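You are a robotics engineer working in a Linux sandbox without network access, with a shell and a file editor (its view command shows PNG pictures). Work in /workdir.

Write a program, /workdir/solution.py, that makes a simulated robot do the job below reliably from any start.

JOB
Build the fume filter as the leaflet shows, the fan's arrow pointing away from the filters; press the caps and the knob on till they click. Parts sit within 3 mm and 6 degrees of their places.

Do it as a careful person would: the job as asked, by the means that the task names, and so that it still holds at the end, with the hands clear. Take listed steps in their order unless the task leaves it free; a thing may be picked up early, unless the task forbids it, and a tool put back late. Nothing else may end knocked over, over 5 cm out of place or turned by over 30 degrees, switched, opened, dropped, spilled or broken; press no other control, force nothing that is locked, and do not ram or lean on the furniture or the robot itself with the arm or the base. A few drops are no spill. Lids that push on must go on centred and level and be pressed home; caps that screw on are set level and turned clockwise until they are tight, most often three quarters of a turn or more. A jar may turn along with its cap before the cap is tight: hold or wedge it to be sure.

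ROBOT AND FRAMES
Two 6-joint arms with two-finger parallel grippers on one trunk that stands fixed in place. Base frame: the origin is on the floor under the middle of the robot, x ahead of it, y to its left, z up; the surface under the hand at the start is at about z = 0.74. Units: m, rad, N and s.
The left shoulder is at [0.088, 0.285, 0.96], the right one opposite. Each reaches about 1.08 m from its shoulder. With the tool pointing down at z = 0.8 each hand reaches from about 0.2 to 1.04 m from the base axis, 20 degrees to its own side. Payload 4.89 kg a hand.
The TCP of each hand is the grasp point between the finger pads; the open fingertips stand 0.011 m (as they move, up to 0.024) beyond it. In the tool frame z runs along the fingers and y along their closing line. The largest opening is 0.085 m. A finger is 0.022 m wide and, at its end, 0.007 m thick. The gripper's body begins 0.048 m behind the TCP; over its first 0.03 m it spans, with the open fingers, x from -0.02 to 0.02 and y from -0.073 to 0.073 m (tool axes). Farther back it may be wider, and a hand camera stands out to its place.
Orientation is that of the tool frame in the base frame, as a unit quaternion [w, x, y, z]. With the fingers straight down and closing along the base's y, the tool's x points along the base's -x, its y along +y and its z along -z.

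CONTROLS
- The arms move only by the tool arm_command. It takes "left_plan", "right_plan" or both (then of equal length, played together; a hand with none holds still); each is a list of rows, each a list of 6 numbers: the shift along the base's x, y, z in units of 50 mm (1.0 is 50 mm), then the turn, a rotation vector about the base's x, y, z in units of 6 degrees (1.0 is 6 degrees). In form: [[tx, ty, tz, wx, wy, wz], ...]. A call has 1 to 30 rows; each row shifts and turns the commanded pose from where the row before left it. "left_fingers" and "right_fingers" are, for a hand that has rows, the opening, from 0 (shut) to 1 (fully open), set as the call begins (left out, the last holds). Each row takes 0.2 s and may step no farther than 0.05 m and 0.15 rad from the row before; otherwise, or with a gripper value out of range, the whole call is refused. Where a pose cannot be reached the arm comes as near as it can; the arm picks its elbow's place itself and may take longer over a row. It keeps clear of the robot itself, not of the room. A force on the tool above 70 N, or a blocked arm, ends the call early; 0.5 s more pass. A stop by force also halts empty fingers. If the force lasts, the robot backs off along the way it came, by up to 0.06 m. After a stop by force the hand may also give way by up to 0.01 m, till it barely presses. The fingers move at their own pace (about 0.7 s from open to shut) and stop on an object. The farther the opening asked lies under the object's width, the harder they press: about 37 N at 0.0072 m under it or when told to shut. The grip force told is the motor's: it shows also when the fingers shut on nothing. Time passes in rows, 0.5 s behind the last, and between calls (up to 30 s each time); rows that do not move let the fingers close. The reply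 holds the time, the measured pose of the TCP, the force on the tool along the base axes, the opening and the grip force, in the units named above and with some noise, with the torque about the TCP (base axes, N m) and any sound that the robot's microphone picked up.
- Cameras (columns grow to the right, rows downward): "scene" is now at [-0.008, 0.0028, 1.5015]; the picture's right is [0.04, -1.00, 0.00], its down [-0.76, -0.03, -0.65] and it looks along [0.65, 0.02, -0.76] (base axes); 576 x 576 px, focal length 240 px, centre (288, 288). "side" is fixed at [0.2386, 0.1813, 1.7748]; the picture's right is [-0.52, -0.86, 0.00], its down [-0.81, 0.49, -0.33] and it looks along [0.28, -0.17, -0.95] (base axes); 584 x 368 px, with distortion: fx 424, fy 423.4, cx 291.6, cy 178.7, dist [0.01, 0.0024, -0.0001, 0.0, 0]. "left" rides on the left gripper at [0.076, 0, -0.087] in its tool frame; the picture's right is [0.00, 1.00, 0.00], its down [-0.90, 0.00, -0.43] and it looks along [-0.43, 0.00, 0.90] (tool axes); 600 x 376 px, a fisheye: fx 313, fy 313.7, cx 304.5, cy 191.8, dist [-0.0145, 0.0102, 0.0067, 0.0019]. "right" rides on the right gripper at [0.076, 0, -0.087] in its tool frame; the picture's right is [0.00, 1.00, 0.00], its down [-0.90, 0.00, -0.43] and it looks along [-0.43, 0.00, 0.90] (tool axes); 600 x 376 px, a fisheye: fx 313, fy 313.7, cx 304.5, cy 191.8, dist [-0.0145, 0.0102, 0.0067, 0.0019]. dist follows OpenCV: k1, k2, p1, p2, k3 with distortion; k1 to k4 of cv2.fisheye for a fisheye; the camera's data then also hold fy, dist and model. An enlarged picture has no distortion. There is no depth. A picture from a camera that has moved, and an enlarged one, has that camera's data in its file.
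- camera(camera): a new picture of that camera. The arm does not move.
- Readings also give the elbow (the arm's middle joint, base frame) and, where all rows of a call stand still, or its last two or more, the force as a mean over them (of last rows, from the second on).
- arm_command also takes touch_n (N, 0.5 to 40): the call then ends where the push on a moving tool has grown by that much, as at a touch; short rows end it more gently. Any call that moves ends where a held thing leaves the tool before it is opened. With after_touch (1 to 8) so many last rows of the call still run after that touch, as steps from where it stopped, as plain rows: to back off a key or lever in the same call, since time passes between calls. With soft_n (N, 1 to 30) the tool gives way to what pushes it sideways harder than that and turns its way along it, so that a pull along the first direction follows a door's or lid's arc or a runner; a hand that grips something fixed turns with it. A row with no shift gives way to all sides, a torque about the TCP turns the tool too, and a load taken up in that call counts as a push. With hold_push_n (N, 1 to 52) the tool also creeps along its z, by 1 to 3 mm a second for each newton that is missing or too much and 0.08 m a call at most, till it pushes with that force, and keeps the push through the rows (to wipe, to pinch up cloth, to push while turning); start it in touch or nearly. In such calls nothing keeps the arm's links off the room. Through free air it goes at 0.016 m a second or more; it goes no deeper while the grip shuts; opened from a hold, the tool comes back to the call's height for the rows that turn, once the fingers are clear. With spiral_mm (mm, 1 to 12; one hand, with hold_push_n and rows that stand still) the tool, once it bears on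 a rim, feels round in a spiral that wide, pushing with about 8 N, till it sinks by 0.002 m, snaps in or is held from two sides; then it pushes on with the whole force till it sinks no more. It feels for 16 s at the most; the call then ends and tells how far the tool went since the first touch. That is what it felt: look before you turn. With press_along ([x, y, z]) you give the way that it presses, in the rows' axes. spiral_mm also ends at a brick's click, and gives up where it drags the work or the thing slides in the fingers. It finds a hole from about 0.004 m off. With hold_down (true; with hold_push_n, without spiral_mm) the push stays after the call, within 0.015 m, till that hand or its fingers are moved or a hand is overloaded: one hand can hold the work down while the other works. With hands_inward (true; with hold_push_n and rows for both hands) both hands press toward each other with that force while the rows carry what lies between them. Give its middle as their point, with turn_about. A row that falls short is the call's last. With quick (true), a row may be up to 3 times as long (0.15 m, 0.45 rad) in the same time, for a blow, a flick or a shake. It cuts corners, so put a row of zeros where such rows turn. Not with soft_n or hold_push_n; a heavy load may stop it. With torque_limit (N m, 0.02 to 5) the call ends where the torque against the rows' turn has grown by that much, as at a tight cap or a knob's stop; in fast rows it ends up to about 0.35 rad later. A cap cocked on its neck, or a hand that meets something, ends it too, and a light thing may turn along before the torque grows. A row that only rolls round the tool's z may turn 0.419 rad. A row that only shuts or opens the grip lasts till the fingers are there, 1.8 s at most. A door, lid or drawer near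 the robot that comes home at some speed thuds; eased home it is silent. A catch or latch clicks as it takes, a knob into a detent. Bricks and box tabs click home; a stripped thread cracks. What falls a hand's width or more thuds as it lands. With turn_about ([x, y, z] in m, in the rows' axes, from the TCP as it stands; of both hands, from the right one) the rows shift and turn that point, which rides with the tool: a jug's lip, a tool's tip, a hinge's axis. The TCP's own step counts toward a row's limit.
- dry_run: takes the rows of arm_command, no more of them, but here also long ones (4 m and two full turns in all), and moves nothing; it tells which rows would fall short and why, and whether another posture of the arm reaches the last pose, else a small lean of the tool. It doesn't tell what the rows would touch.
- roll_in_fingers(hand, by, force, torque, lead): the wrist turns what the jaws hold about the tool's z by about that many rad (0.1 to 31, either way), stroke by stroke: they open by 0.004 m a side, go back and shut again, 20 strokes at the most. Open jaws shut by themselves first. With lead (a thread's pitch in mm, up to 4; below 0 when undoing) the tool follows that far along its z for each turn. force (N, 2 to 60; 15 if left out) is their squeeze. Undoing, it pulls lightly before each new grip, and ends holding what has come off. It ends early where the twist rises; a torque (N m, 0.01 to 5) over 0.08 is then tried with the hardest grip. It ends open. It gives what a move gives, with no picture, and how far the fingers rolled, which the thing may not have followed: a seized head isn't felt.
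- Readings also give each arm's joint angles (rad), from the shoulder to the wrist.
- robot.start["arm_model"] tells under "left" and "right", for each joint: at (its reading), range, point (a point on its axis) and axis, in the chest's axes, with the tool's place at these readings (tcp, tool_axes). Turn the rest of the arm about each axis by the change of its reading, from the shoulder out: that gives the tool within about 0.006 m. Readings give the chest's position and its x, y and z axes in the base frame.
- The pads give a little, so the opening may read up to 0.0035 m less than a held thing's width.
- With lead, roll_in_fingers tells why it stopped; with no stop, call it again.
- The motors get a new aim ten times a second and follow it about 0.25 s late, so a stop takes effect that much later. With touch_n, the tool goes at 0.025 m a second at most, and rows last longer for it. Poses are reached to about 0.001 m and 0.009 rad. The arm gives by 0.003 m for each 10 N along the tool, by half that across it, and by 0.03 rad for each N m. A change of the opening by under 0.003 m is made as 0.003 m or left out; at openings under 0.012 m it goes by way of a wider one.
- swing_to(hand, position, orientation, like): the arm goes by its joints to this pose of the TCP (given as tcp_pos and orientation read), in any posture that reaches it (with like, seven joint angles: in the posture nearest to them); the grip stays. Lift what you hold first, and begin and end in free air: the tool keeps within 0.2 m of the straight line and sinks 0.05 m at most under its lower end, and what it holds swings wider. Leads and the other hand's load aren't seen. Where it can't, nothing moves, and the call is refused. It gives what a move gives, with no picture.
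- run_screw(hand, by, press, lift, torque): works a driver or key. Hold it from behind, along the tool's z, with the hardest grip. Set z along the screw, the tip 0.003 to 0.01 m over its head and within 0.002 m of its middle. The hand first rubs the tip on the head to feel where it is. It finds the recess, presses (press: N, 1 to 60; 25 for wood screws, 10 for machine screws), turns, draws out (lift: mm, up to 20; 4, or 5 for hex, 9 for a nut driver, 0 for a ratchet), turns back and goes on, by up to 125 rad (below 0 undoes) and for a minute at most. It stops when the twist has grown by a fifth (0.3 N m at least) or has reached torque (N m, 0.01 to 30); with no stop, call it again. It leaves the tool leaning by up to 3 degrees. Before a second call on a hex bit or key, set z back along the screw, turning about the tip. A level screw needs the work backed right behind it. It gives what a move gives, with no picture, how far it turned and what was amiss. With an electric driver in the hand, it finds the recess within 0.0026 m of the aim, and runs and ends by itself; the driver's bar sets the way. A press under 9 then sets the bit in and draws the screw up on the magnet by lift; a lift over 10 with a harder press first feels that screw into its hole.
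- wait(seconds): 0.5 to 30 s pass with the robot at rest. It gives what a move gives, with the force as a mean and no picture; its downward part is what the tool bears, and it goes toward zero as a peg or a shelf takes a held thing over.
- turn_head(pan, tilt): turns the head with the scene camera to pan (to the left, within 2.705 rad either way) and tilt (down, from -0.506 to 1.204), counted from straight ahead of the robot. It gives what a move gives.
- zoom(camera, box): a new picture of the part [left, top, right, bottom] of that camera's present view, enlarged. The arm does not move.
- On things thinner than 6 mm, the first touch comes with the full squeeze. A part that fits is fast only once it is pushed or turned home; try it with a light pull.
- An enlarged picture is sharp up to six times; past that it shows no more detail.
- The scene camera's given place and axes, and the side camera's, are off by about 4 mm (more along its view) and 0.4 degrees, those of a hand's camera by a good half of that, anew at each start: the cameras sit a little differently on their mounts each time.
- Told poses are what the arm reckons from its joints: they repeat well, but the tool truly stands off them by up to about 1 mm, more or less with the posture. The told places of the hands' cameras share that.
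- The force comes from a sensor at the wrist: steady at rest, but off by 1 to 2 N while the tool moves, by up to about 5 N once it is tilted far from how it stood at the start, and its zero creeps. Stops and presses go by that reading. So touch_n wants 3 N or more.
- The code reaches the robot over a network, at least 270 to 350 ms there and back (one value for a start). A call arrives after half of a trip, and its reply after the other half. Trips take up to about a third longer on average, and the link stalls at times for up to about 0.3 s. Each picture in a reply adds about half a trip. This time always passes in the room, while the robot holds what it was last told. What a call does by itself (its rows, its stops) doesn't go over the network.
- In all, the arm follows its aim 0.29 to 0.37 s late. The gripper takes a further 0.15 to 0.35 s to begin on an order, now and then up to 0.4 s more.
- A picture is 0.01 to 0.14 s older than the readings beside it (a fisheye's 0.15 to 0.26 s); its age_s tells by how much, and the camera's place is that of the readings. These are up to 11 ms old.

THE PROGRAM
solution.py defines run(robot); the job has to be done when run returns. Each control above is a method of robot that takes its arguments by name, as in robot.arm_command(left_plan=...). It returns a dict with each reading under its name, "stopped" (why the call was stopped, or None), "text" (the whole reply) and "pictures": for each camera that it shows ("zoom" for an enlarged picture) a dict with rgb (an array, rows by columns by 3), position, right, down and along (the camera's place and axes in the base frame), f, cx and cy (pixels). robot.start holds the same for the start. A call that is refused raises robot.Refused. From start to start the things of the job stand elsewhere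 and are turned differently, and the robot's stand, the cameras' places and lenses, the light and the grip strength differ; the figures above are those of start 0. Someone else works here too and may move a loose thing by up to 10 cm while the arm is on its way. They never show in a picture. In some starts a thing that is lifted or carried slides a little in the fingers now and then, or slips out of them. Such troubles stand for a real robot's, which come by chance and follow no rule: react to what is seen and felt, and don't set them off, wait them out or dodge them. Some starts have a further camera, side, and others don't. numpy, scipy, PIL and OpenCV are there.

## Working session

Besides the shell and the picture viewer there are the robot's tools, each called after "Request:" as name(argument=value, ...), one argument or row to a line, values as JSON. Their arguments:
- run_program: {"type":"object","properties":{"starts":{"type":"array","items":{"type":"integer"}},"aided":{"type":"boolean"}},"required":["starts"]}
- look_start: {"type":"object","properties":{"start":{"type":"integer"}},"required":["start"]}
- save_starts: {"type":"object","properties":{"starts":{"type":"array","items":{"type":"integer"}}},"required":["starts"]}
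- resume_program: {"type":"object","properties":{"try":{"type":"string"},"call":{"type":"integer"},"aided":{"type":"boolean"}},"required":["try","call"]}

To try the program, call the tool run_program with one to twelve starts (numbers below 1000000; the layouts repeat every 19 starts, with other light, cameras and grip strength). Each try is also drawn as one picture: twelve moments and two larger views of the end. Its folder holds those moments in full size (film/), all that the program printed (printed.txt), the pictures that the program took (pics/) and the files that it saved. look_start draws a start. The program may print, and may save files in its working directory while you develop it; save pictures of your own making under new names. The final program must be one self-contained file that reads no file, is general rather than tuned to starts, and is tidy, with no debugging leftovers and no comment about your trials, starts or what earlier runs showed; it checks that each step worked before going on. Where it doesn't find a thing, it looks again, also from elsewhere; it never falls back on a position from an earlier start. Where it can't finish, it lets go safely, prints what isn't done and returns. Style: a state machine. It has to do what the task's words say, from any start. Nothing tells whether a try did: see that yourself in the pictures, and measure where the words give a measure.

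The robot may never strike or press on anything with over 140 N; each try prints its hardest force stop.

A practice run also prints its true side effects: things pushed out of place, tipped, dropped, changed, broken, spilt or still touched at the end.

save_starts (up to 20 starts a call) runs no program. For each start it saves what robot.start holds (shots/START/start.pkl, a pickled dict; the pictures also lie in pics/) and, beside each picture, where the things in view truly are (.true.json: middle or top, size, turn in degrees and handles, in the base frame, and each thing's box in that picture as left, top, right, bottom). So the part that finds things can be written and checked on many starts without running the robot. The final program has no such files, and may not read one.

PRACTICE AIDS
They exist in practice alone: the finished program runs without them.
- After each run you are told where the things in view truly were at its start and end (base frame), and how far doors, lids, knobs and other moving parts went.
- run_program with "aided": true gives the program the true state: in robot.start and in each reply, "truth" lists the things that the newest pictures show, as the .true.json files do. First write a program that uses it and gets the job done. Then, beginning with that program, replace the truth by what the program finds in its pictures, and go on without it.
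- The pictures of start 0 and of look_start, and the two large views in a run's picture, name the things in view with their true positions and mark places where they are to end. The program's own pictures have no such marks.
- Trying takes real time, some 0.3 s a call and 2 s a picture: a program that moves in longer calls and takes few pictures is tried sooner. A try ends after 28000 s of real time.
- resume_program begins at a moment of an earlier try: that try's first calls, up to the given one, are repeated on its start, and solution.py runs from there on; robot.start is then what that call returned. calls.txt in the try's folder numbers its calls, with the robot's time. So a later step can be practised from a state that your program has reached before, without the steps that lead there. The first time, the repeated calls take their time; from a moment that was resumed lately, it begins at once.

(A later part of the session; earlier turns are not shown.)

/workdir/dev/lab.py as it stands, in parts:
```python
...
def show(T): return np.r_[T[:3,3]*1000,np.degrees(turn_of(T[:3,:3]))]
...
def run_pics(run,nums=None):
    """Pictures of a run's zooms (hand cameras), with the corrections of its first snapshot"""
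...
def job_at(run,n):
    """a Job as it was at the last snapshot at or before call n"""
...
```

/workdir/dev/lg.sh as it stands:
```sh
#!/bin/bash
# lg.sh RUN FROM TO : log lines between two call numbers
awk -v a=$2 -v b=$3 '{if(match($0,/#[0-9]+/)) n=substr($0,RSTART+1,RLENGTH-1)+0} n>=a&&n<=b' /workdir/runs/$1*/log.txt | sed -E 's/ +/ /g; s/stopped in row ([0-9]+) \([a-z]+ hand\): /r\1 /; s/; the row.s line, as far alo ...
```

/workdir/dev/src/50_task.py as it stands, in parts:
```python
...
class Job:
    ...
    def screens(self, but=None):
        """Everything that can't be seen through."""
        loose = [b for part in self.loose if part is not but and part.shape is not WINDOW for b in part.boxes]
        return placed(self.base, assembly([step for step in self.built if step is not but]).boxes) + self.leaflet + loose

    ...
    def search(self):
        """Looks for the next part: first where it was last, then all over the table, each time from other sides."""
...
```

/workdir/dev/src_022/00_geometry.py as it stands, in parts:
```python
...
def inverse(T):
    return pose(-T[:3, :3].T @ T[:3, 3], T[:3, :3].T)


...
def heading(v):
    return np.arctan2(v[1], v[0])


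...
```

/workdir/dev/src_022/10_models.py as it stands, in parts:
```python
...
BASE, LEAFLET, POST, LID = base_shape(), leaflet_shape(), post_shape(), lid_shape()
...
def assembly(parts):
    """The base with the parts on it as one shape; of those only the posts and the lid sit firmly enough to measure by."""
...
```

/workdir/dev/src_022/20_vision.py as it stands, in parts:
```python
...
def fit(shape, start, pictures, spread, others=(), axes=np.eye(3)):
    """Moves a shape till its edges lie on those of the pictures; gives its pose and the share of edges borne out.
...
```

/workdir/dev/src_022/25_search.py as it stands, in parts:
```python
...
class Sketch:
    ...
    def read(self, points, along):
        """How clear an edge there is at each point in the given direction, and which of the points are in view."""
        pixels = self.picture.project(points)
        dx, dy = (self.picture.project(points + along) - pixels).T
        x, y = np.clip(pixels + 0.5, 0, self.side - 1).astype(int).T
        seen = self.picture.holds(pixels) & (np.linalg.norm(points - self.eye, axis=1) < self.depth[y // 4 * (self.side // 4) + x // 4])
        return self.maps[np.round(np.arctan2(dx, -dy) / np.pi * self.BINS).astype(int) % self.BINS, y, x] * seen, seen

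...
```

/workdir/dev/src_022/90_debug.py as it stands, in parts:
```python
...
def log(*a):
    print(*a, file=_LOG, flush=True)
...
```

```bash
cd /workdir && python3 dev/sum.py 022; ls runs/022_start193 | grep -v -E "^(fit|snap)"; ls runs/022_start193/film
```

```text
022_start191 19 built #517 1303s cpu138
   10 grille #294: a.93 l0 slid(0.62>0.87 x2 z0 r-0) h0.2 c.99
   14 cap #402: a.91 a.18 l0 snap h-3.2
   15 cap #423: a.93 a.19 l0 snap h-2.3
   16 cap #446: SEARCH#446 a.89 a.18 l0 snap h-1.0
   17 cap #473: a.83 a.16 l0 snap h-2.5
   18 knob #494: a.87 a.15 l10 snap h-4.2
022_start192 19 built #542 1280s cpu120
   11 window #329: a.87 r4 slid(0.37>0.60 x3 z1 r4) h21.9 c.82
   14 cap #414: a.83 a.16 r0 snap h-3.1
   15 cap #436: a.95 a.19 l0 snap h-2.3
   16 cap #459: a.97 a.18 l0 snap h-2.5
   17 cap #483: a.90 a.17 l0 SEARCH#493 a.93 a.18 l0 snap h-1.5
   18 knob #521: a.11 a.19 l0 snap h-3.6
022_start193 19 built #769 2054s cpu260
   3 post #123: a.83 r10 thud RECOVER#132height 123.1 at [ 785. 127. 916. 13. -179. 1.] SEARCH#135 a.89 r10H HAND_OVER#150 PUT_BACK#162 a.49 SEARCH#171 a.89 r0H HAND_OVER#187 slid(0.50>0.81 x4 z5 r3) h0.3 c.84
   9 grille #340: a.92 l10 thud RECOVER#348height 123.0 at [ 776. 97. 915. 123. 131. 0.] SEARCH#351 a.84 l20PUSH SHOVE#361 SEARCH#364 a.96 l0PUSH SHOVE#374 SEARCH#377 a.89 l12H HAND_OVER#390 h-0.4 c.99
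   10 grille #421: a.92 l0 RECOVER#430height 122.2 at [837. 232. 915. 0. -0. 95.] SEARCH#433 a.99 l10H HAND_OVER#446 h-0.4 c.99
   11 window #481: a.94 r36 slid(0.52>0.65 x-4 z2 r0) h21.6 c.73
   12 window #515: a.87 r0 MISS 98.5 slid(0.29>0.73 x-3 z-3 r-7) MISS 98.3 slid(0.26>0.69 x-3 z-3 r-8) MISS 97.7 slid(0.27>0.70 x-2 z-4 r-9) h27.3 c.85
   14 cap #615: a.92 a.17 r10 snap h-1.8
   15 cap #639: a.91 a.17 l0 thud RECOVER#648height 35.7 at [ 817. 204. 882. 0. 0. 20.] SEARCH#651 a.88 a.18 l0 snap h-2.9
   16 cap #678: a.81 a.16 l0 snap h-4.1
   17 cap #697: a.89 a.15 l45> a.03 a.17 r45> a.93 a.18 l0 snap h-3.0
   18 knob #749: a.09 a.18 l10 snap h-3.9
022_start194 19 built #615 1552s cpu166
   1 post #73: a.82 r10 slid(0.78>0.86 x0 z3 r-0) MISS 110.7 slid(0.38>0.83 x2 z12 r-0) h-0.0 c.79
   4 screen #170: a.95 l0 slid(0.68>0.91 x-1 z5 r-1) h0.4 c.94
   11 window #346: a.81 r0 h20.5 c.70 SEARCH#374
   12 window #381: SEARCH#381 a.85 r0 h20.7 c.84
   14 cap #443: a.82 a.16 l0 snap h-2.1
   15 cap #465: a.84 a.17 l0 a.92 a.18 l0 snap h-2.1
   16 cap #492: a.83 a.17 l0 a.88 a.19 l10 slid(0.56>0.63 x-3 z3 r2) snap h-6.3
   17 cap #522: a.83 a.16 l0 a.84 a.16 l45> a.84 a.16 l0 snap h-2.5
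   18 knob #565: a.74 a.51 l45> slid(0.49>0.79 x-2 z1 r2) a.80 a.14 r45> a.85 a.12 r10 snap h-4.4
022_start195 19 built #599 1442s cpu148
   11 window #318: a.81 r0 h20.2 c.68 SEARCH#347
   14 cap #407: a.02 a.20 l10 snap h-2.0
   15 cap #437: a.92 a.19 l0 snap h-1.0
   16 cap #457: a.83 a.16 l0 snap h-2.0
   17 cap #479: SEARCH#479 a.53 a.13 l45> a.46 a.11 SEARCH#501 a.90 a.16 l45> SEARCH#518 a.07 a.69 l0> a.02 a.16 l45> a.87 a.17 r0 snap h-2.2
   18 knob #579: a.05 a.15 l10 snap h-3.5
022_start196 19 built #606 1544s cpu138
   11 window #335: a.70 r10 RECOVER#343height 124.4 at [ 848. -416. 916. 1. 1. 8.] SEARCH#346 a.76 r10 h20.5 c.73
   14 cap #446: a.92 a.18 l20 thud RECOVER#455height 36.1 at [901. 25. 883. -0. 3. -20.] SEARCH#458 a.95 a.18 l20 snap h-1.9
   15 cap #485: a.80 a.16 r10 snap h-1.9
   16 cap #510: a.88 a.17 l0 snap h-0.7
   17 cap #532: a.93 a.77 l10> a.01 a.16 r45> a.88 a.17 r0 snap h-3.7
   18 knob #585: a.90 a.14 r10 snap h-3.2
022_start197 19 built #575 1390s cpu163
   2 post #101: a.86 r0 h0.1 c.76 HIGH0.83
   5 filter #185: a.72 l10H HAND_OVER#194 h0.3 c.96
   12 window #397: SEARCH#397 a.96 r0 h20.1 c.87
   14 cap #457: a.88 a.17 r0 slid(0.35>0.65 x-2 z-1 r-4) snap h-0.5
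   15 cap #476: a.01 a.19 l10 snap h-0.8
   16 cap #500: a.97 a.18 l10 snap h-2.0
   17 cap #520: SEARCH#520 a.94 a.18 l0 snap h-2.7
   18 knob #549: a.80 a.14 l10 snap h-3.0
022_start198 19 built #530 1232s cpu120
   14 cap #415: a.91 a.18 l0 snap h-3.1
   15 cap #439: a.91 a.18 l0 snap h-3.4
   16 cap #461: a.02 a.20 l10 snap h-4.2
   17 cap #482: a.89 a.18 l0 snap h-2.6
   18 knob #506: a.96 a.16 l10 snap h-4.5
022_start199 19 built #613 1535s cpu180
   1 post #70: a.81 r0 slid(0.77>0.86 x-0 z3 r0) h-0.2 c.79
   6 cassette #202: a.95 l0 slid(0.60>0.88 x-0 z6 r-0) h-0.0 c.95
   7 cassette #226: a.94 l0 thud RECOVER#234height 124.5 at [694. 85. 916. 1. -0. 89.] SEARCH#237 a.94 l0 h-0.4 c.96
   8 fan #266: a.95 l0 slid(0.45>0.91 x-1 z7 r0) h-0.2 c.95
   13 lid #413: a.95 r0 slid(0.49>0.86 x0 z5 r0) h0.2 c.94
   14 cap #446: a.93 a.17 l0 snap h-2.5
   15 cap #468: a.89 a.17 l0 snap h-2.4
   16 cap #490: a.94 a.19 l0 snap h-2.8
   17 cap #510: a.90 a.15 l45> slid(0.34>0.67 x1 z3 r-0) a.06 a.72 l45> a.87 a.17 l0 snap h-3.7
   18 knob #561: a.94 a.41 l20> a.13 a.82 a.72 a.16 r45> a.85 a.11 r10 snap h-4.2
022_start200 19 built #543 1333s cpu124
   9 grille #264: a.92 l0 slid(0.83>0.90 x-0 z5 r-0) h0.2 c.99
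   14 cap #415: a.93 a.19 l0 snap h-1.2
   15 cap #439: a.82 a.16 l0 snap h-1.3
   16 cap #465: a.88 a.17 l0 snap h-1.7
   17 cap #484: a.90 a.18 l0 SEARCH#493 a.94 a.18 l0 snap h-0.5
   18 knob #520: a.11 a.16 l10 snap h-3.4
022_start201 19 built #527 1258s cpu125
   14 cap #417: a.84 a.16 l0 snap h-3.2
   15 cap #441: a.92 a.19 l0 snap h-3.2
   16 cap #463: a.90 a.18 l0 snap h-2.3
   17 cap #484: a.97 a.18 l0 snap h-2.4
   18 knob #506: a.10 a.22 l10 slid(0.37>0.48 x2 z-3 r-1) slid(0.49>0.63 x-0 z0 r2) snap h-1.3
022_start202 19 built #571 1451s cpu151
   1 post #72: a.83 r0 RECOVER#79height 36.9 at [ 626. -224. 829. 4. 180. 0.] SEARCH#82 a.85 r0 h-0.0 c.78
   8 fan #268: a.96 l0 slid(0.42>0.92 x2 z4 r-0) h-0.2 c.96
   13 lid #414: a.97 r0 slid(0.48>0.86 x0 z6 r0) h-0.3 c.96
   14 cap #439: a.82 a.16 l0 snap h-2.1
   15 cap #461: a.96 a.19 l0 snap h-1.9
   16 cap #481: a.81 a.16 l6 slid(0.42>0.77 x1 z1 r6) snap h-4.2
   17 cap #500: SEARCH#500 a.94 a.19 l0 snap h-1.4
   18 knob #530: a.87 a.15 l0 SEARCH#539 a.87 a.15 r0 snap h-4.8
calls.txt
film
film.png
log.txt
pics
printed.txt
solution.py
00_0s.png
01_59s.png
02_104s.png
03_214s.png
04_331s.png
05_515s.png
06_709s.png
07_977s.png
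08_1213s.png
09_1493s.png
10_1756s.png
11_2059s.png
```

```bash
cd /workdir && python3 -c "
import cv2
print(cv2.imread('runs/022_start193/film.png').shape, cv2.imread('runs/022_start193/film/11_2059s.png').shape)"; dev/lg.sh 022_start193 515 585 170 | grep -v "^ #.* 7r \[" | head -90
```

```text
(1000, 1280, 3) (400, 640, 3)
 fit#515 assembly s=2 q=0.60 [-2.89 2.26 -0.93 -0.04 0.04 -0.02]
 fit#515 side window s=0.6 q=0.73 [ 0.24 0.03 0.07 -0.17 0.06 0. ]
 fit#515 side window s=1 q=0.74 [ 0.18 0.02 -4.88 -0.21 0.14 -0. ]
 fit#515 side window s=1 q=0.74 [ 0.17 0.02 -14.85 -0.2 0.15 -0. ]
 fit#515 side window s=1 q=0.41 [ 0.09 0.26 -1.35 -1.2 -0.29 -0.11]
 fit#515 side window s=1 q=0.32 [-0.3 0.08 5.28 2.44 -0.12 0.26]
choose [12 side window] #515 1425s cpu 221 
 #516 1432s l 17r [ 350. 469.7 1169.7] F [ 0.6 0.2 -0.2] o 85.3 
inspect [12 side window] #516 1432s cpu 222 
 #517 1435s r 12r fingers=1.0 [ 901.4 -265.1 905. ] F [ 1.2 0.9 -0.2] o 85.3 
 fit#518 side window s=4 q=0.69 [-0.67 -0.47 0.06 0.19 -0.06 -0.23]
 merit=0.87
approach [12 side window] #518 1435s cpu 223 right cost 0.5 final True tilt 0 of side window way [-0.121, 0.286] at [ 900. -251. 790. 0. 0. -176.]
 #519 1440s r 7r fingers=0.19 [ 901.6 -264.9 869.9] F [ 0.7 0.4 0.6] o 16.0 
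 settled 0 [ 0.51 0.32 -0.1 ] [-0.01 0.16 0.15]
 #520 1443s r 10r touch_n=5 [ 901.8 -264.9 834.4] F [ 1.2 0.7 0.7] o 16.0 
grip [12 side window] #520 1443s cpu 223 
 #521 1446s r 5r fingers=0.0 [ 901.8 -264.9 834.5] F [ 0.6 0.8 0.7] o 4.8 
 #522 1447s r 1r [ 901.8 -264.9 834.5] F [ 0.7 0.8 0.6] o 4.8 
 #523 1449s r 6r [ 901.8 -264.9 874.5] F [ 0.7 0.8 -1.7] o 4.8 
carry [12 side window] #523 1449s cpu 223 
 #524 1453s r 15r [ 739.9 14.4 960.4] F [ 0.9 0.2 -1. ] o 4.8 
 fit#526 assembly s=6 q=0.77 [-0.32 0.47 0.11 -0.02 -0.02 -0.03]
align [12 side window] #526 1453s cpu 223 
 #527 1456s r 5r [ 740.4 16.6 940. ] F [ 0.3 1.2 -1. ] o 4.8 
 fit#529 assembly s=1.5 q=0.78 [ 0.12 0.01 -0.03 -0.01 -0.02 0.02]
 #530 1462s l 16r fingers=1.0 [ 607.4 169.5 1030.6] F [-0.8 0.3 -0.1] o 85.3 
 fit#531 assembly s=2 q=0.61 [-2.94 2.06 -0.73 -0. 0.04 0.1 ]
 fit#531 side window s=0.6 q=0.70 [ 0.09 -0.45 -0.23 -0.04 0. -0.05]
 fit#531 side window s=4 q=0.68 [ 0.07 -0.43 -0.26 -0.04 -0. -0.07]
 fit#531 side window s=4 q=0.69 [ 0.09 -0.43 -7.24 -0.04 0. -0.06]
 fit#531 side window s=4 q=0.35 [-0.45 0.03 1.5 0.27 0.87 -0.14]
 #532 1464s r 5r [ 779.3 21.6 931.1] F [ 0.7 0.7 -0.6] o 4.8 
 settled 1 [-0.06 -0.2 -0.36] [ 0.31 0.06 0.05]
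insert [12 side window] #533 1467s cpu 223 height 93.6
 #534 1470s r 12r touch_n=6 [ 779.5 20.8 917.7] F [ 1. -0.2 3.1] o 4.8 
 #535 1472s r 13r touch_n=6 [ 779.5 18.6 907.2] F [ 2.3 -2.4 -0.8] o 4.8 r5 TOUCH 
 #536 1474s r 4r [ 779. 20.8 935.9] F [ 0.7 1.2 -1.4] o 4.8 
carry [12 side window] #536 1474s cpu 223 height 98.5
 fit#539 assembly s=6 q=0.77 [-0. 0.42 0.02 -0.01 -0.02 -0.03]
align [12 side window] #539 1476s cpu 224 
 #540 1479s r 5r [ 739.2 16.6 939.5] F [ 0.3 1. -0.7] o 4.8 
 fit#542 assembly s=1.5 q=0.77 [-0.06 -0.27 -0.05 -0.01 -0.02 0.02]
 fit#543 assembly s=2 q=0.61 [-2.77 1.87 -0.8 -0.02 0.05 0.07]
 fit#543 side window s=0.6 q=0.29 [ 0.45 -0.25 0.08 0.31 -0.44 0.04]
 fit#543 side window s=4 q=0.73 [-2.66 0.03 -2.7 0.09 -6.66 -0.01]
 fit#543 side window s=4 q=0.35 [-4.98 0.04 -1.08 0.16 0.26 -0.02]
 fit#543 side window s=4 q=0.32 [-6.18 0.25 -5.95 -0.05 1.96 -0.09]
 #544 1484s r 5r [ 779.2 24. 930.7] F [ 1.3 1.5 -1.4] o 4.8 
 settled 1 [-0.05 -0.06 -0.44] [-0.08 -0.15 0.1 ]
insert [12 side window] #545 1486s cpu 224 height 93.6
 #546 1489s r 12r touch_n=6 [ 779.5 23.4 916.9] F [ 1.2 -0.6 4. ] o 4.8 
 #547 1491s r 12r touch_n=6 [ 779.2 20.4 906. ] F [ 1.7 -4.5 -1.6] o 4.8 r4 TOUCH 
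 #548 1493s r 4r [ 778.6 23.7 934.6] F [ 0.5 0.3 -1.2] o 4.8 
carry [12 side window] #548 1493s cpu 224 height 98.3
 fit#551 assembly s=6 q=0.71 [-0.25 0.09 -0.08 -0.01 -0. -0.12]
align [12 side window] #551 1495s cpu 224 
 #552 1498s r 5r [ 739.4 18.2 938.5] F [ 1.1 0.8 -0.1] o 4.8 
 fit#554 assembly s=1.5 q=0.72 [-0. -0.03 0.1 -0.01 -0.01 0.02]
 fit#555 assembly s=2 q=0.61 [-2.74 1.95 -0.76 -0.03 0.05 0.04]
 fit#555 side window s=0.6 q=0.26 [ 0.22 -0.08 -0.45 0.11 -0.55 -0.02]
 fit#555 side window s=4 q=0.69 [-2.61 0.08 -3.13 -0.05 -8.35 -0.05]
 fit#555 side window s=4 q=0.68 [ -1.81 0.09 -10.07 -0.04 -8.34 -0.04]
 fit#555 side window s=4 q=0.34 [-5.76 0.35 -5. -0.08 1.32 -0.14]
 #556 1503s r 6r [ 777.9 26.2 928.8] F [ 0.2 1.2 -0.3] o 4.8 
 settled 5 [-0.11 -0.14 0.49] [-0.23 -0.16 0.15]
insert [12 side window] #561 1515s cpu 225 height 94.5
 #562 1518s r 12r touch_n=6 [ 778.8 26.6 915.4] F [ 0. -0.3 4.9] o 4.8 
 #563 1520s r 12r touch_n=6 [ 779.4 23.2 902.7] F [ 1.5 -4.5 0.4] o 4.8 r5 TOUCH 
 #564 1522s r 4r [ 778.2 26.2 932.9] F [ 0.8 0.8 -0.8] o 4.8 
carry [12 side window] #564 1522s cpu 225 height 97.7
 fit#567 assembly s=6 q=0.66 [ 0.13 0.05 -0.09 0. 0.05 -0.01]
align [12 side window] #567 1524s cpu 225 
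 #568 1527s r 5r [ 738.8 22.4 937.1] F [ 0.7 0.8 -0.4] o 4.8 
 fit#570 assembly s=1.5 q=0.65 [-0.05 0.11 -0.09 -0.04 0.05 -0.01]
 fit#571 assembly s=2 q=0.60 [-2.42 1.85 -0.84 -0.04 0.04 0.06]
 fit#571 side window s=0.6 q=0.27 [-1.29 -0.04 0.35 0.11 0.06 -0.12]
 fit#571 side window s=4 q=0.70 [-2.48 -0.06 -3.8 -0.19 -8.94 -0.03]
 fit#571 side window s=4 q=0.69 [ -0.65 -0.06 -10.54 -0.19 -8.94 -0.02]
 fit#571 side window s=4 q=0.30 [-2.9 -0.02 -5.56 0.15 -0.32 -0.06]
 #572 1532s r 6r [ 777.8 30.3 927.5] F [ 1.3 0.9 0.1] o 4.8 
 settled 4 [ 0.25 0.17 0.02] [-0.03 -0.31 0.17]
insert [12 side window] #576 1541s cpu 226 height 94.0
 #577 1544s r 12r touch_n=6 [ 778.4 30.3 911.7] F [ 0.9 0.8 -0.8] o 4.8 
 #578 1548s r 11r touch_n=6 [ 778.6 30.6 864.3] F [ 1.3 0.9 -0.4] o 4.8 
 #579 1550s r 4r touch_n=6 [ 778.6 30.4 860.6] F [ 0.9 0.5 -0.2] o 4.8 
release [12 side window] #579 1550s cpu 226 height 27.3
 #580 1552s r 5r fingers=0.15 [ 778.6 30.5 860.7] F [ 1. 0.7 0.6] o 12.7 
 #581 1553s r 1r [ 778.6 30.5 860.6] F [ 0.7 0.7 0.7] o 12.7 
 #582 1555s r 5r [ 778.5 30.5 889.9] F [ 0.6 0.6 -0.4] o 12.7 
```

View /workdir/runs/022_start193/film.png

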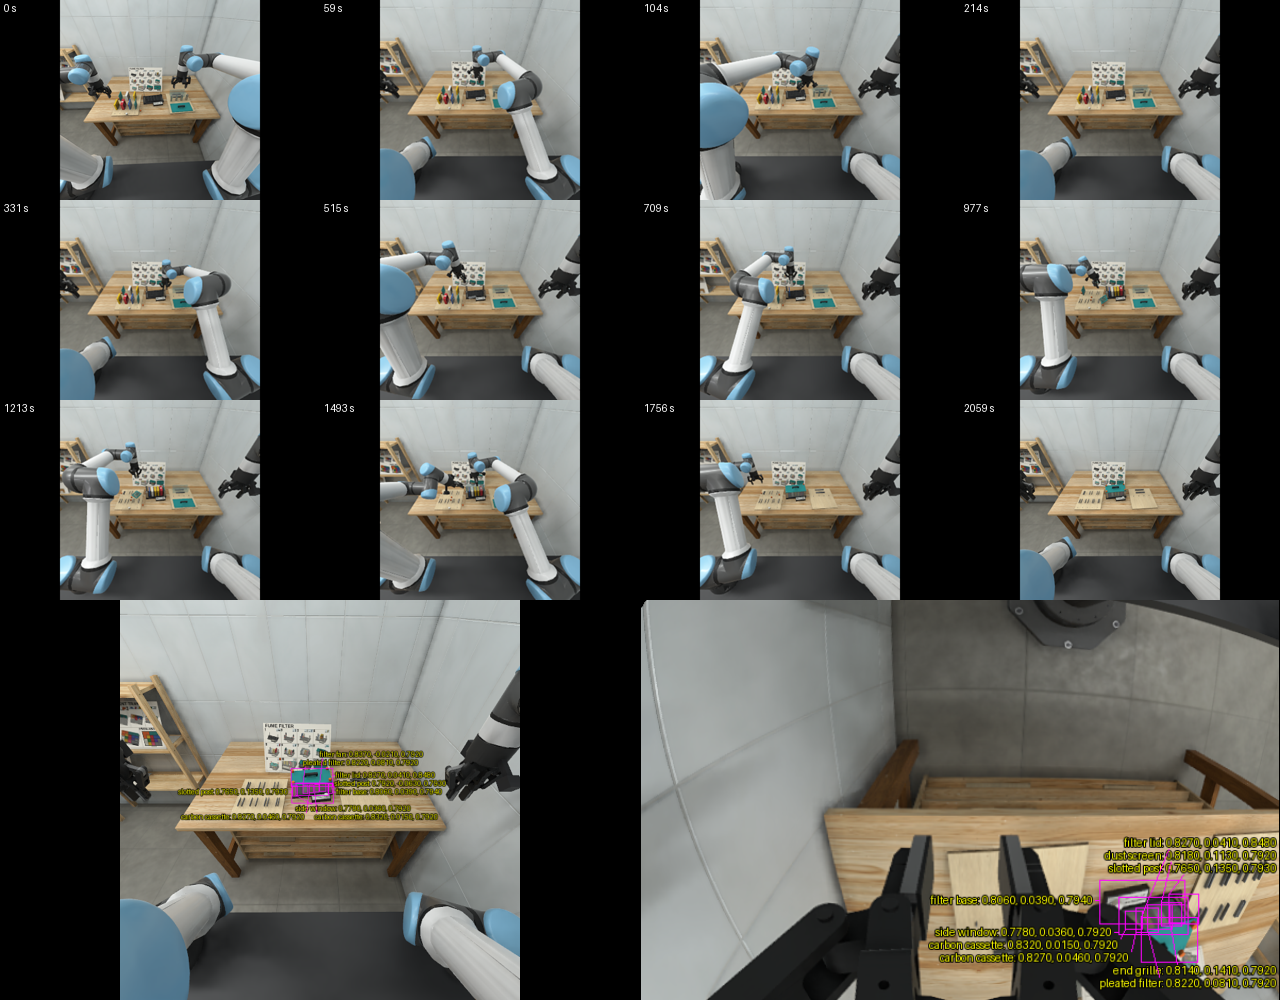

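```bash
cd /workdir && cat > dev/ins.py <<'EOF'
import re,glob,collections,sys
rows=[]
for f in sorted(glob.glob('/workdir/runs/01[6-9]*/log.txt')+glob.glob('/workdir/runs/02*/log.txt')):
    L=open(f).read().split('\n')
    def F(l):
        m=re.search(r' F \[(.*?)\]',l); return [float(v) for v in m.group(1).split()] if m else None
    for i,l in enumerate(L):
        m=re.match(r'insert \[(\d+) (post|end grille|side window)\]',l)
        if not m: continue
        before=next(F(x) for x in L[i::-1] if F(x)); a=F(L[i+1])
        nxt=next((x for x in L[i+1:] if re.match(r'\w+ \[',x)),'')
        if not a: continue
        rows.append((m.group(2),nxt.split()[0] if nxt else '',round(a[2]-before[2],1),'TOUCH' in L[i+1],f.split('/')[-2],l.split()[-6]))
for k in('post','end grille','side window'):
    R=[r for r in rows if r[0]==k]; ok=sorted((r for r in R if r[1]=='release'),key=lambda r:-r[2]); bad=[r for r in R if r[1]!='release']
    print(k,len(ok),'ok, top:',[(r[2],r[4][4:],r[5]) for r in ok[:6]]); print('   miss',[(r[2],r[3],r[4][:3]+r[4][9:],r[5]) for r in bad])
EOF
python3 dev/ins.py
```

```text
post 262 ok, top: [(3.9, 'start164', '#94'), (1.8, 'start117', '#92'), (1.5, 'start194', '#160'), (1.4, 'start108', '#149'), (1.1, 'start121', '#63'), (1.1, 'start156', '#142')]
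   miss [(0.5, False, '016104', '#81'), (-0.3, False, '016104', '#94'), (0.6, False, '016104', '#108'), (0.3, False, '016104', '#122'), (0.3, False, '016104', '#134'), (0.2, False, '016104', '#150'), (0.1, False, '016104', '#178'), (-0.5, False, '016104', '#193'), (0.4, False, '016104', '#208'), (1.2, False, '016104', '#224'), (-0.6, False, '016104', '#237'), (-0.7, False, '016104', '#255'), (0.8, False, '016104', '#282'), (0.1, False, '016104', '#295'), (-0.5, False, '016104', '#307'), (-0.4, False, '018142', '#79'), (-0.3, False, '018149', '#63'), (0.3, False, '020181', '#158'), (0.6, False, '022194', '#90')]
end grille 108 ok, top: [(0.9, 'start156', '#298'), (0.8, 'start107', '#480'), (0.7, 'start103', '#350'), (0.7, 'start167', '#333'), (0.7, 'start187', '#327'), (0.6, 'start137', '#458')]
   miss [(-0.3, False, '018137', '#316'), (-0.2, False, '018137', '#330'), (0.0, False, '018137', '#343'), (0.0, False, '018137', '#367'), (-0.3, False, '018137', '#380'), (-0.3, False, '018137', '#395'), (-0.1, False, '018137', '#408'), (0.0, False, '018137', '#422'), (0.1, False, '018142', '#361'), (0.5, False, '018142', '#374'), (-0.3, False, '018142', '#393')]
side window 108 ok, top: [(4.5, 'start185', '#409'), (3.7, 'start137', '#521'), (3.5, 'start139', '#409'), (2.1, 'start107', '#540'), (1.2, 'start190', '#379'), (1.1, 'start161', '#392')]
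   miss [(1.9, True, '018133', '#399'), (1.4, True, '018133', '#412'), (1.6, True, '018133', '#424'), (1.6, True, '018133', '#437'), (1.8, True, '018133', '#447'), (1.7, True, '018133', '#482'), (1.6, True, '018133', '#493'), (1.6, True, '018133', '#504'), (2.3, True, '018133', '#516'), (0.8, True, '018133', '#526'), (4.3, False, '018133', '#561'), (4.4, False, '018133', '#574'), (4.3, False, '018133', '#586'), (2.0, True, '018133', '#598'), (4.6, False, '018133', '#611'), (2.2, True, '018133', '#649'), (4.8, False, '018133', '#660'), (2.5, True, '018133', '#671'), (2.0, True, '018133', '#681'), (1.4, True, '018133', '#695'), (1.4, True, '018133', '#729'), (1.8, True, '018133', '#740'), (1.8, True, '018133', '#751'), (2.5, True, '018133', '#766'), (1.7, True, '018133', '#777'), (2.0, True, '018133', '#812'), (0.9, True, '018133', '#825'), (5.0, False, '018133', '#837'), (2.0, True, '018133', '#854'), (2.9, False, '022193', '#533'), (4.2, False, '022193', '#545'), (5.6, False, '022193', '#561')]
```

```bash
cd /workdir/dev && cat > t11.py <<'EOF'
from lab import *
run,n=sys.argv[1],int(sys.argv[2]); nums=[int(a) for a in sys.argv[3:]]
job=job_at(run,n); P,_=run_pics(run,nums)
for k in nums:
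    pic=P[k]; B,q=fit(assembly(job.built),job.base,[pic],(2,2,2,.05,.05,.5))
    print(k,'base',round(q,2),show(B))
    for step in job.built:
        if step[0] is POST:
            b0=job.base; job.base=B
            T,s=fit(POST,B@step[1],[pic],(0.3,0.3,0.1,0.2,0.2,3),job.screens(step)); job.base=b0
            R=inverse(B)@T
            yaw=lambda M:(np.degrees(heading(M[:3,0]))+45)%90-45
            print('   post',(step[1][:2,3]*1000).round(1),'stored yaw %.1f'%yaw(step[1]),'now %.1f'%yaw(R),(R[:2,3]*1000).round(1),'q %.2f'%s)
EOF
./py t11.py 022_start193 515 526 529 531 539 542; sed -n 1,228p src/20_vision.py
```

```text
526 base 0.76 [828.14  41.65 740.17  -0.    -0.02 -82.34]
   post [100.1  50. ] stored yaw -0.1 now 0.4 [100.2  50. ] q 0.83
   post [-99.8  50.2] stored yaw 0.4 now 0.3 [-99.9  50.1] q 0.84
   post [100.2 -49.5] stored yaw 0.2 now 0.3 [100.  -49.5] q 0.92
   post [-100.5  -51.3] stored yaw -0.3 now -0.3 [-100.5  -51.3] q 0.00
529 base 0.76 [828.21  41.64 740.23   0.01  -0.02 -82.32]
   post [100.1  50. ] stored yaw -0.1 now 0.1 [100.2  50. ] q 0.81
   post [-99.8  50.2] stored yaw 0.4 now 0.8 [-99.9  50.1] q 0.84
   post [100.2 -49.5] stored yaw 0.2 now 0.3 [100.1 -49.5] q 0.88
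   post [-100.5  -51.3] stored yaw -0.3 now -0.3 [-100.5  -51.3] q 0.00
531 base 0.6 [825.29  43.73 739.44  -0.03   0.04 -82.22]
   post [100.1  50. ] stored yaw -0.1 now 0.3 [100.1  49.9] q 0.69
   post [-99.8  50.2] stored yaw 0.4 now 0.3 [-99.9  50.3] q 0.71
   post [100.2 -49.5] stored yaw 0.2 now 0.1 [100.2 -49.6] q 0.76
   post [-100.5  -51.3] stored yaw -0.3 now 1.3 [-100.1  -50.3] q 0.79
539 base 0.75 [828.25  42.06 740.19   0.    -0.02 -82.35]
   post [100.1  50. ] stored yaw -0.1 now 0.3 [100.2  50. ] q 0.81
   post [-99.8  50.2] stored yaw 0.4 now 0.3 [-99.9  50.1] q 0.84
   post [100.2 -49.5] stored yaw 0.2 now 0.3 [100.1 -49.5] q 0.93
   post [-100.5  -51.3] stored yaw -0.3 now -0.3 [-100.5  -51.3] q 0.00
542 base 0.75 [828.15  41.78 740.17   0.    -0.02 -82.33]
   post [100.1  50. ] stored yaw -0.1 now -0.1 [100.2  50. ] q 0.81
   post [-99.8  50.2] stored yaw 0.4 now 0.7 [-99.8  50.1] q 0.85
   post [100.2 -49.5] stored yaw 0.2 now 0.3 [100.1 -49.5] q 0.90
   post [-100.5  -51.3] stored yaw -0.3 now -0.3 [-100.5  -51.3] q 0.00
# ---------------------------------------------------------------- pictures

class Camera:
    """What has been learnt about a camera: the correction of its mounting and the gains of its colours."""
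    correction, gain = np.eye(4), np.ones(3)


def camera_pose(data):
    u, _, v = np.linalg.svd(np.array([data["right"], data["down"], data["along"]]).T)
    return pose(data["position"], u @ v)


def square_around(pixels, width, height):
    """A square zoom box around the pixels, inside the picture."""
    pixels = np.clip(pixels, 0, [width, height])
    low, high = pixels.min(0), pixels.max(0)
    side = int(np.clip((high - low).max() + 10, 60, height))
    left, top = np.clip((low + high - side) / 2, 0, [width - side, height - side]).astype(int).tolist()
    return [left, top, left + side, top + side]


def chroma(rgb):
    log = np.log(rgb + 10)
    return log[..., 0] - log[..., 1], log[..., 1] - log[..., 2]


def greenness(rgb):
    u, v = chroma(rgb)
    return 0.7 * v - u


def unlike_glass(rgb):
    """How far colours are from the pale blue-green with which a window veils what is behind it."""
    u, v = chroma(rgb)
    return np.sqrt((u + 0.12) ** 2 + (v + 0.03) ** 2 + (0.15 * np.log((rgb.max(-1) + 10) / 180)) ** 2)


class Picture:
    """An enlarged (pinhole) picture, its camera, and the boxes of the gripper that stands in it."""

    def __init__(self, data, camera, blockers):
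        rgb = (data["rgb"] * camera.gain).astype(np.float32)
        self.rgb = np.where(data["rgb"] > 253, rgb.max(-1, keepdims=True), rgb)
        self.told, self.camera, self.blockers = camera_pose(data), camera, blockers
        self.f, self.centre = data["f"], np.array([data["cx"], data["cy"]]) - 0.5
        small = cv2.resize(self.rgb, (60, 60), interpolation=cv2.INTER_AREA)
        wood = small[self.likeness(small, "wood") > 0.3]
        self.green = np.percentile(greenness(wood), 40) if len(wood) > 100 else 0.02

    @property
    def pose(self):
        return self.told @ self.camera.correction

    def project(self, points):
        local = apply(inverse(self.pose), points)
        return self.f * local[..., :2] / np.maximum(local[..., 2:], 1e-3) + self.centre

    def holds(self, pixels, border=3):
        return ((pixels > border) & (pixels < np.array(self.rgb.shape[1::-1]) - 1 - border)).all(-1)

    def shows(self, points, others=()):
        seen = self.holds(self.project(points), 8)
        seen[seen] = ~hidden(points[seen], self.pose[:3, 3], self.blockers + list(others), 1 * MM)
        return seen

    def sample(self, pixels):
        return cv2.remap(self.rgb, pixels.astype(np.float32), None, cv2.INTER_LINEAR, borderMode=cv2.BORDER_REPLICATE)

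    def likeness(self, rgb, colour):
        """From 0 to 1, how well pixels have a colour. Glass is known by being greener than the wood."""
        u0, v0, tolerance, darkest, brightest = COLOURS[colour]
        (u, v), level = chroma(rgb), np.maximum(np.maximum(rgb[..., 0], rgb[..., 1]), rgb[..., 2])
        off = ((u - u0) ** 2 + (v - v0) ** 2) / tolerance ** 2
        like = np.clip(np.minimum(level - darkest, brightest - level) / 30 + 0.5, 0, 1) / (1 + off * off)
        return like * np.clip((greenness(rgb) - self.green - 0.015) / 0.045, 0, 1) if colour == "glass" else like

    def matches(self, rgb, colours):
        """The likeness of each row of pixels to its own colour, given by number."""
        like = np.zeros(rgb.shape[:-1])
        for i in np.unique(colours):
            like[colours == i] = self.likeness(rgb[colours == i], list(COLOURS)[int(i)])
        return like

    def flattened(self, origin, step, size, others):
        """The picture laid on a level grid that begins at origin, and where on the grid it has a free view."""
        C, side = self.pose, len(self.rgb)
        K = np.array([[self.f, 0, self.centre[0]], [0, self.f, self.centre[1]], [0, 0, 1]])
        H = K @ C[:3, :3].T @ np.c_[step * X, step * Y, origin - C[:3, 3]]
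        grid = np.mgrid[3:side:6, 3:side:6][::-1].reshape(2, -1).T
        rays = unit(np.c_[grid, np.ones(len(grid))] @ np.linalg.inv(K).T @ C[:3, :3].T)
        points = C[:3, 3] + rays * (origin[2] - C[2, 3]) / np.minimum(rays[:, 2:], -0.1)
        free = ~hidden(points, C[:3, 3], self.blockers + list(others), 0) & (rays[:, 2] < -0.35)
        free = cv2.resize(free.reshape(side // 6, -1).astype(np.float32), (side, side))
        rgb, free = (cv2.warpPerspective(layer, H, size, flags=cv2.INTER_LINEAR | cv2.WARP_INVERSE_MAP)
                     for layer in (self.rgb, free))
        return rgb, cv2.erode(free, np.ones((3, 3))) > 0.9


def outline(shape, T, picture, others=()):
    """The edges of a shape that the picture should show: points, half lengths, outward directions, which are rims."""
    R, eye, edges = T[:3, :3], picture.pose[:3, 3], shape.edges
    points, along, face, other = apply(T, edges[:, :3]), edges[:, 3:6] @ R.T, edges[:, 6:9] @ R.T, edges[:, 9:12] @ R.T
    ray = unit(points - eye)
    a, b = -(face * ray).sum(1), -(other * ray).sum(1)
    out = unit(np.cross(along, ray))
    out *= np.where((out * (other - 0.01 * face)).sum(1) < 0, -1, 1)[:, None]
    points, marked = points + edges[:, 12:13] * out, edges[:, 13] != 0
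    keep = np.where(marked, a > 0.1, (a * b < 0) | (edges[:, 12] == 0) & (np.minimum(a, b) > 0.12))
    keep &= np.abs((unit(along) * ray).sum(1)) < 0.985
    keep[keep] = picture.shows(points[keep], others)
    keep[keep] = ~hidden(points[keep], eye, placed(T, shape.boxes), -0.3 * MM)
    return points[keep], along[keep], out[keep], ((a * b < 0) & ~marked)[keep], keep


CHANNELS = np.array([[0.33, 0.34, 0.33], [0.8, -0.8, 0], [0.5, 0.5, -1.0]], np.float32).T


def probe(shape, T, picture, others, doubt):
    """Cuts across a shape's expected edges as far as its pose is in doubt.

    For each cut: how a step of the pose and of the camera moves it, the offsets (px) and weights
    of the clearest edges found on it, and the picture's scale there.
    """
    points, along, out, rim, keep = outline(shape, T, picture, others)
    if not len(points):
        return np.zeros((0, 12)), np.zeros((0, 6)), np.zeros((0, 6)), np.zeros(0)
    pixels, C = picture.project(points), picture.pose
    tangent = picture.project(points + along) - pixels
    normal = unit(tangent)[:, ::-1] * [1, -1]
    normal *= np.sign(((picture.project(points + MM * out) - pixels) * normal).sum(1))[:, None]
    local = apply(inverse(C), points)
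    scale = picture.f / local[:, 2]
    pull = np.c_[normal, -(normal * local[:, :2]).sum(1) / local[:, 2]] * scale[:, None]
    J = np.c_[pull @ C[:3, :3].T, np.cross(points - T[:3, 3], pull @ C[:3, :3].T), -pull, -np.cross(local, pull)]
    half = int(min(2.5 * np.linalg.norm(J[:, :6] @ doubt, axis=1).max(), 90)) + 7
    cut = pixels[:, None] + np.arange(-half, half + 1)[:, None] * normal[:, None]
    rgb = sum(picture.sample(cut + s * tangent[:, None]) for s in np.linspace(-1, 1, 5)) / 5
    light = (rgb / 255) ** 2.2
    slope = gaussian_filter1d(light @ CHANNELS, 1.2, axis=1, order=1)
    strength = np.linalg.norm(slope, axis=2)
    a, b, c = strength[:, :-2], strength[:, 1:-1], strength[:, 2:]
    contrast = strength / (gaussian_filter1d(light.mean(2), 2.0, axis=1) + 0.01) ** 0.8
    contrast *= (slope[..., 0] * shape.edges[keep, 13:14] >= 0) * picture.holds(cut)
    contrast = contrast[:, 1:-1] * (b > a) * (b >= c)
    like = np.pad(picture.matches(gaussian_filter1d(rgb, 1.0, axis=1), shape.edges[keep, 14]), ((0, 0), (3, 3)), "edge")
    leaving = 0.2 + np.maximum(like[:, :-8] - like[:, 8:], 0) * rim[:, None]
    offsets = np.arange(1 - half, half) + np.clip(0.5 * (a - c) / np.minimum(a - 2 * b + c, -1e-9), -0.5, 0.5)
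    merit = contrast ** 0.3 * leaving ** 0.6
    best = np.argsort(-merit / (1 + 0.3 * np.abs(offsets) / half), axis=1)[:, :6]
    weights = (1 - 1 / (1 + (contrast / 0.025) ** 2)) * merit / (merit.max(1, keepdims=True) + 1e-9)
    return J, np.take_along_axis(offsets, best, 1), np.take_along_axis(weights, best, 1), scale


def joined(cuts):
    return [np.concatenate(column) for column in zip(*cuts)]


def search(cuts, doubt):
    """The step within the doubt that puts the most cuts on edges, found by narrowing random draws."""
    J, offsets, weights, _ = (column[::len(cuts[0]) // 500 + 1] for column in cuts)
    J, rng, grid = J[:, :6] @ doubt, np.random.default_rng(0), np.arange(-100, 100.1, 0.5)
    draws = rng.normal(size=(2500, 6)) * 1.2
    for shrink in (0.35, 0.2, 0.12, 0.07, 0.04):
        width = np.hypot(0.8, shrink * np.linalg.norm(J, axis=1))[:, None, None]
        table = (weights[..., None] / (1 + ((grid - offsets[..., None]) / width) ** 2) ** 2).max(1)
        places = np.clip(2 * draws @ J.T + 200.5, 0, 400).astype(int)
        score = table[np.arange(len(J)), places].mean(1) - 0.003 * (draws ** 2).sum(1)
        best = draws[np.argsort(-score)[:40]]
        draws = np.vstack([best, np.repeat(best, 25, axis=0) + rng.normal(size=(1000, 6)) * shrink])
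    return doubt @ best[0]


def solve(cuts, expected, width, stiffness, gone):
    """Robust least squares for the step that puts the cuts on their edges; gives it and how well each cut agrees."""
    J, offsets, weights, scale = cuts
    J, rows = J[:, :len(gone)], np.arange(len(J))
    for _ in range(4):
        agree = weights / (1 + ((offsets - expected[:, None]) / np.hypot(1.2, width * scale)[:, None]) ** 2) ** 2
        best = agree.argmax(1)
        w = agree[rows, best] / np.hypot(0.8, 0.3 * MM * scale) ** 2
        step = np.linalg.solve(J.T @ (J * w[:, None]) + stiffness, J.T @ (w * offsets[rows, best]) - stiffness @ gone)
        expected = J @ step
    return step, agree[rows, best]


def fit(shape, start, pictures, spread, others=(), axes=np.eye(3)):
    """Moves a shape till its edges lie on those of the pictures; gives its pose and the share of edges borne out.

    spread tells how far the start may be off: three shifts in mm and three turns in degrees, along the axes.
    """
    doubt = np.kron(np.eye(2), axes) * np.r_[np.array(spread[:3]) * MM, np.radians(spread[3:])]
    stiffness, T = np.linalg.inv(doubt @ doubt.T), start
    for share, width in ((1, None), (0.3, None), (0.1, 0.8), (0.05, 0.5), (0.02, 0.4)):
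        cuts = joined([probe(shape, T, picture, others, doubt * share) for picture in pictures])
        if len(cuts[0]) < 6:
            return start, 0.0
        if width is None:
            T = nudged(T, search(cuts, doubt * share))
        else:
            step, agree = solve(cuts, np.zeros(len(cuts[0])), width * MM, stiffness, difference(T, start))
            T = nudged(T, step)
    return T, float(agree.mean())


def balance(camera, pictures, T):
    """Takes out the camera's colour cast, and some of its exposure, by the black base at T."""
    points = apply(T, [(x * MM, y * MM, PLATE * MM) for x in range(-88, 89, 8) for y in range(-60, 61, 8)])
    rgb = np.median(np.vstack([picture.sample(picture.project(points)[None])[0][picture.shows(points)] for picture in pictures]), 0)
    camera.gain = camera.gain * np.clip(rgb[1], 54, 72) * np.array([0.985, 1, 1.03]) / rgb


def calibrate(camera, pictures, T, doubt):
    """Fits the camera's mounting together with the base's pose, which is known within doubt (mm, degrees)."""
    seen = [fit(BASE, T, [picture], (5, 5, 3, 0.3, 0.3, 1.5)) for picture in pictures]
    sigma = np.r_[np.array(doubt[:3]) * MM, np.radians(doubt[3:]), [3 * MM] * 3, [0.006] * 3]
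    kept = [(picture, own) for picture, (own, support) in zip(pictures, seen) if support > 0.3]
    for width in (1.0, 0.6, 0.4, 0.4) if kept else ():
        cuts = [probe(BASE, own, picture, (), np.zeros((6, 6))) for picture, own in kept]
        ahead = np.concatenate([cut[0][:, :6] @ difference(own, T) for cut, (_, own) in zip(cuts, kept)])
        cuts = joined(cuts)
        cuts[1] += ahead[:, None]
        gone = np.r_[np.zeros(6), difference(camera.correction, np.eye(4))]
        step, _ = solve(cuts, ahead, width * MM, np.diag(sigma ** -2.0), gone)
        T, camera.correction = nudged(T, step[:6]), camera.correction @ nudged(np.eye(4), step[6:])
        kept = [(picture, T) for picture, _ in kept]
    return T, len(kept)
```

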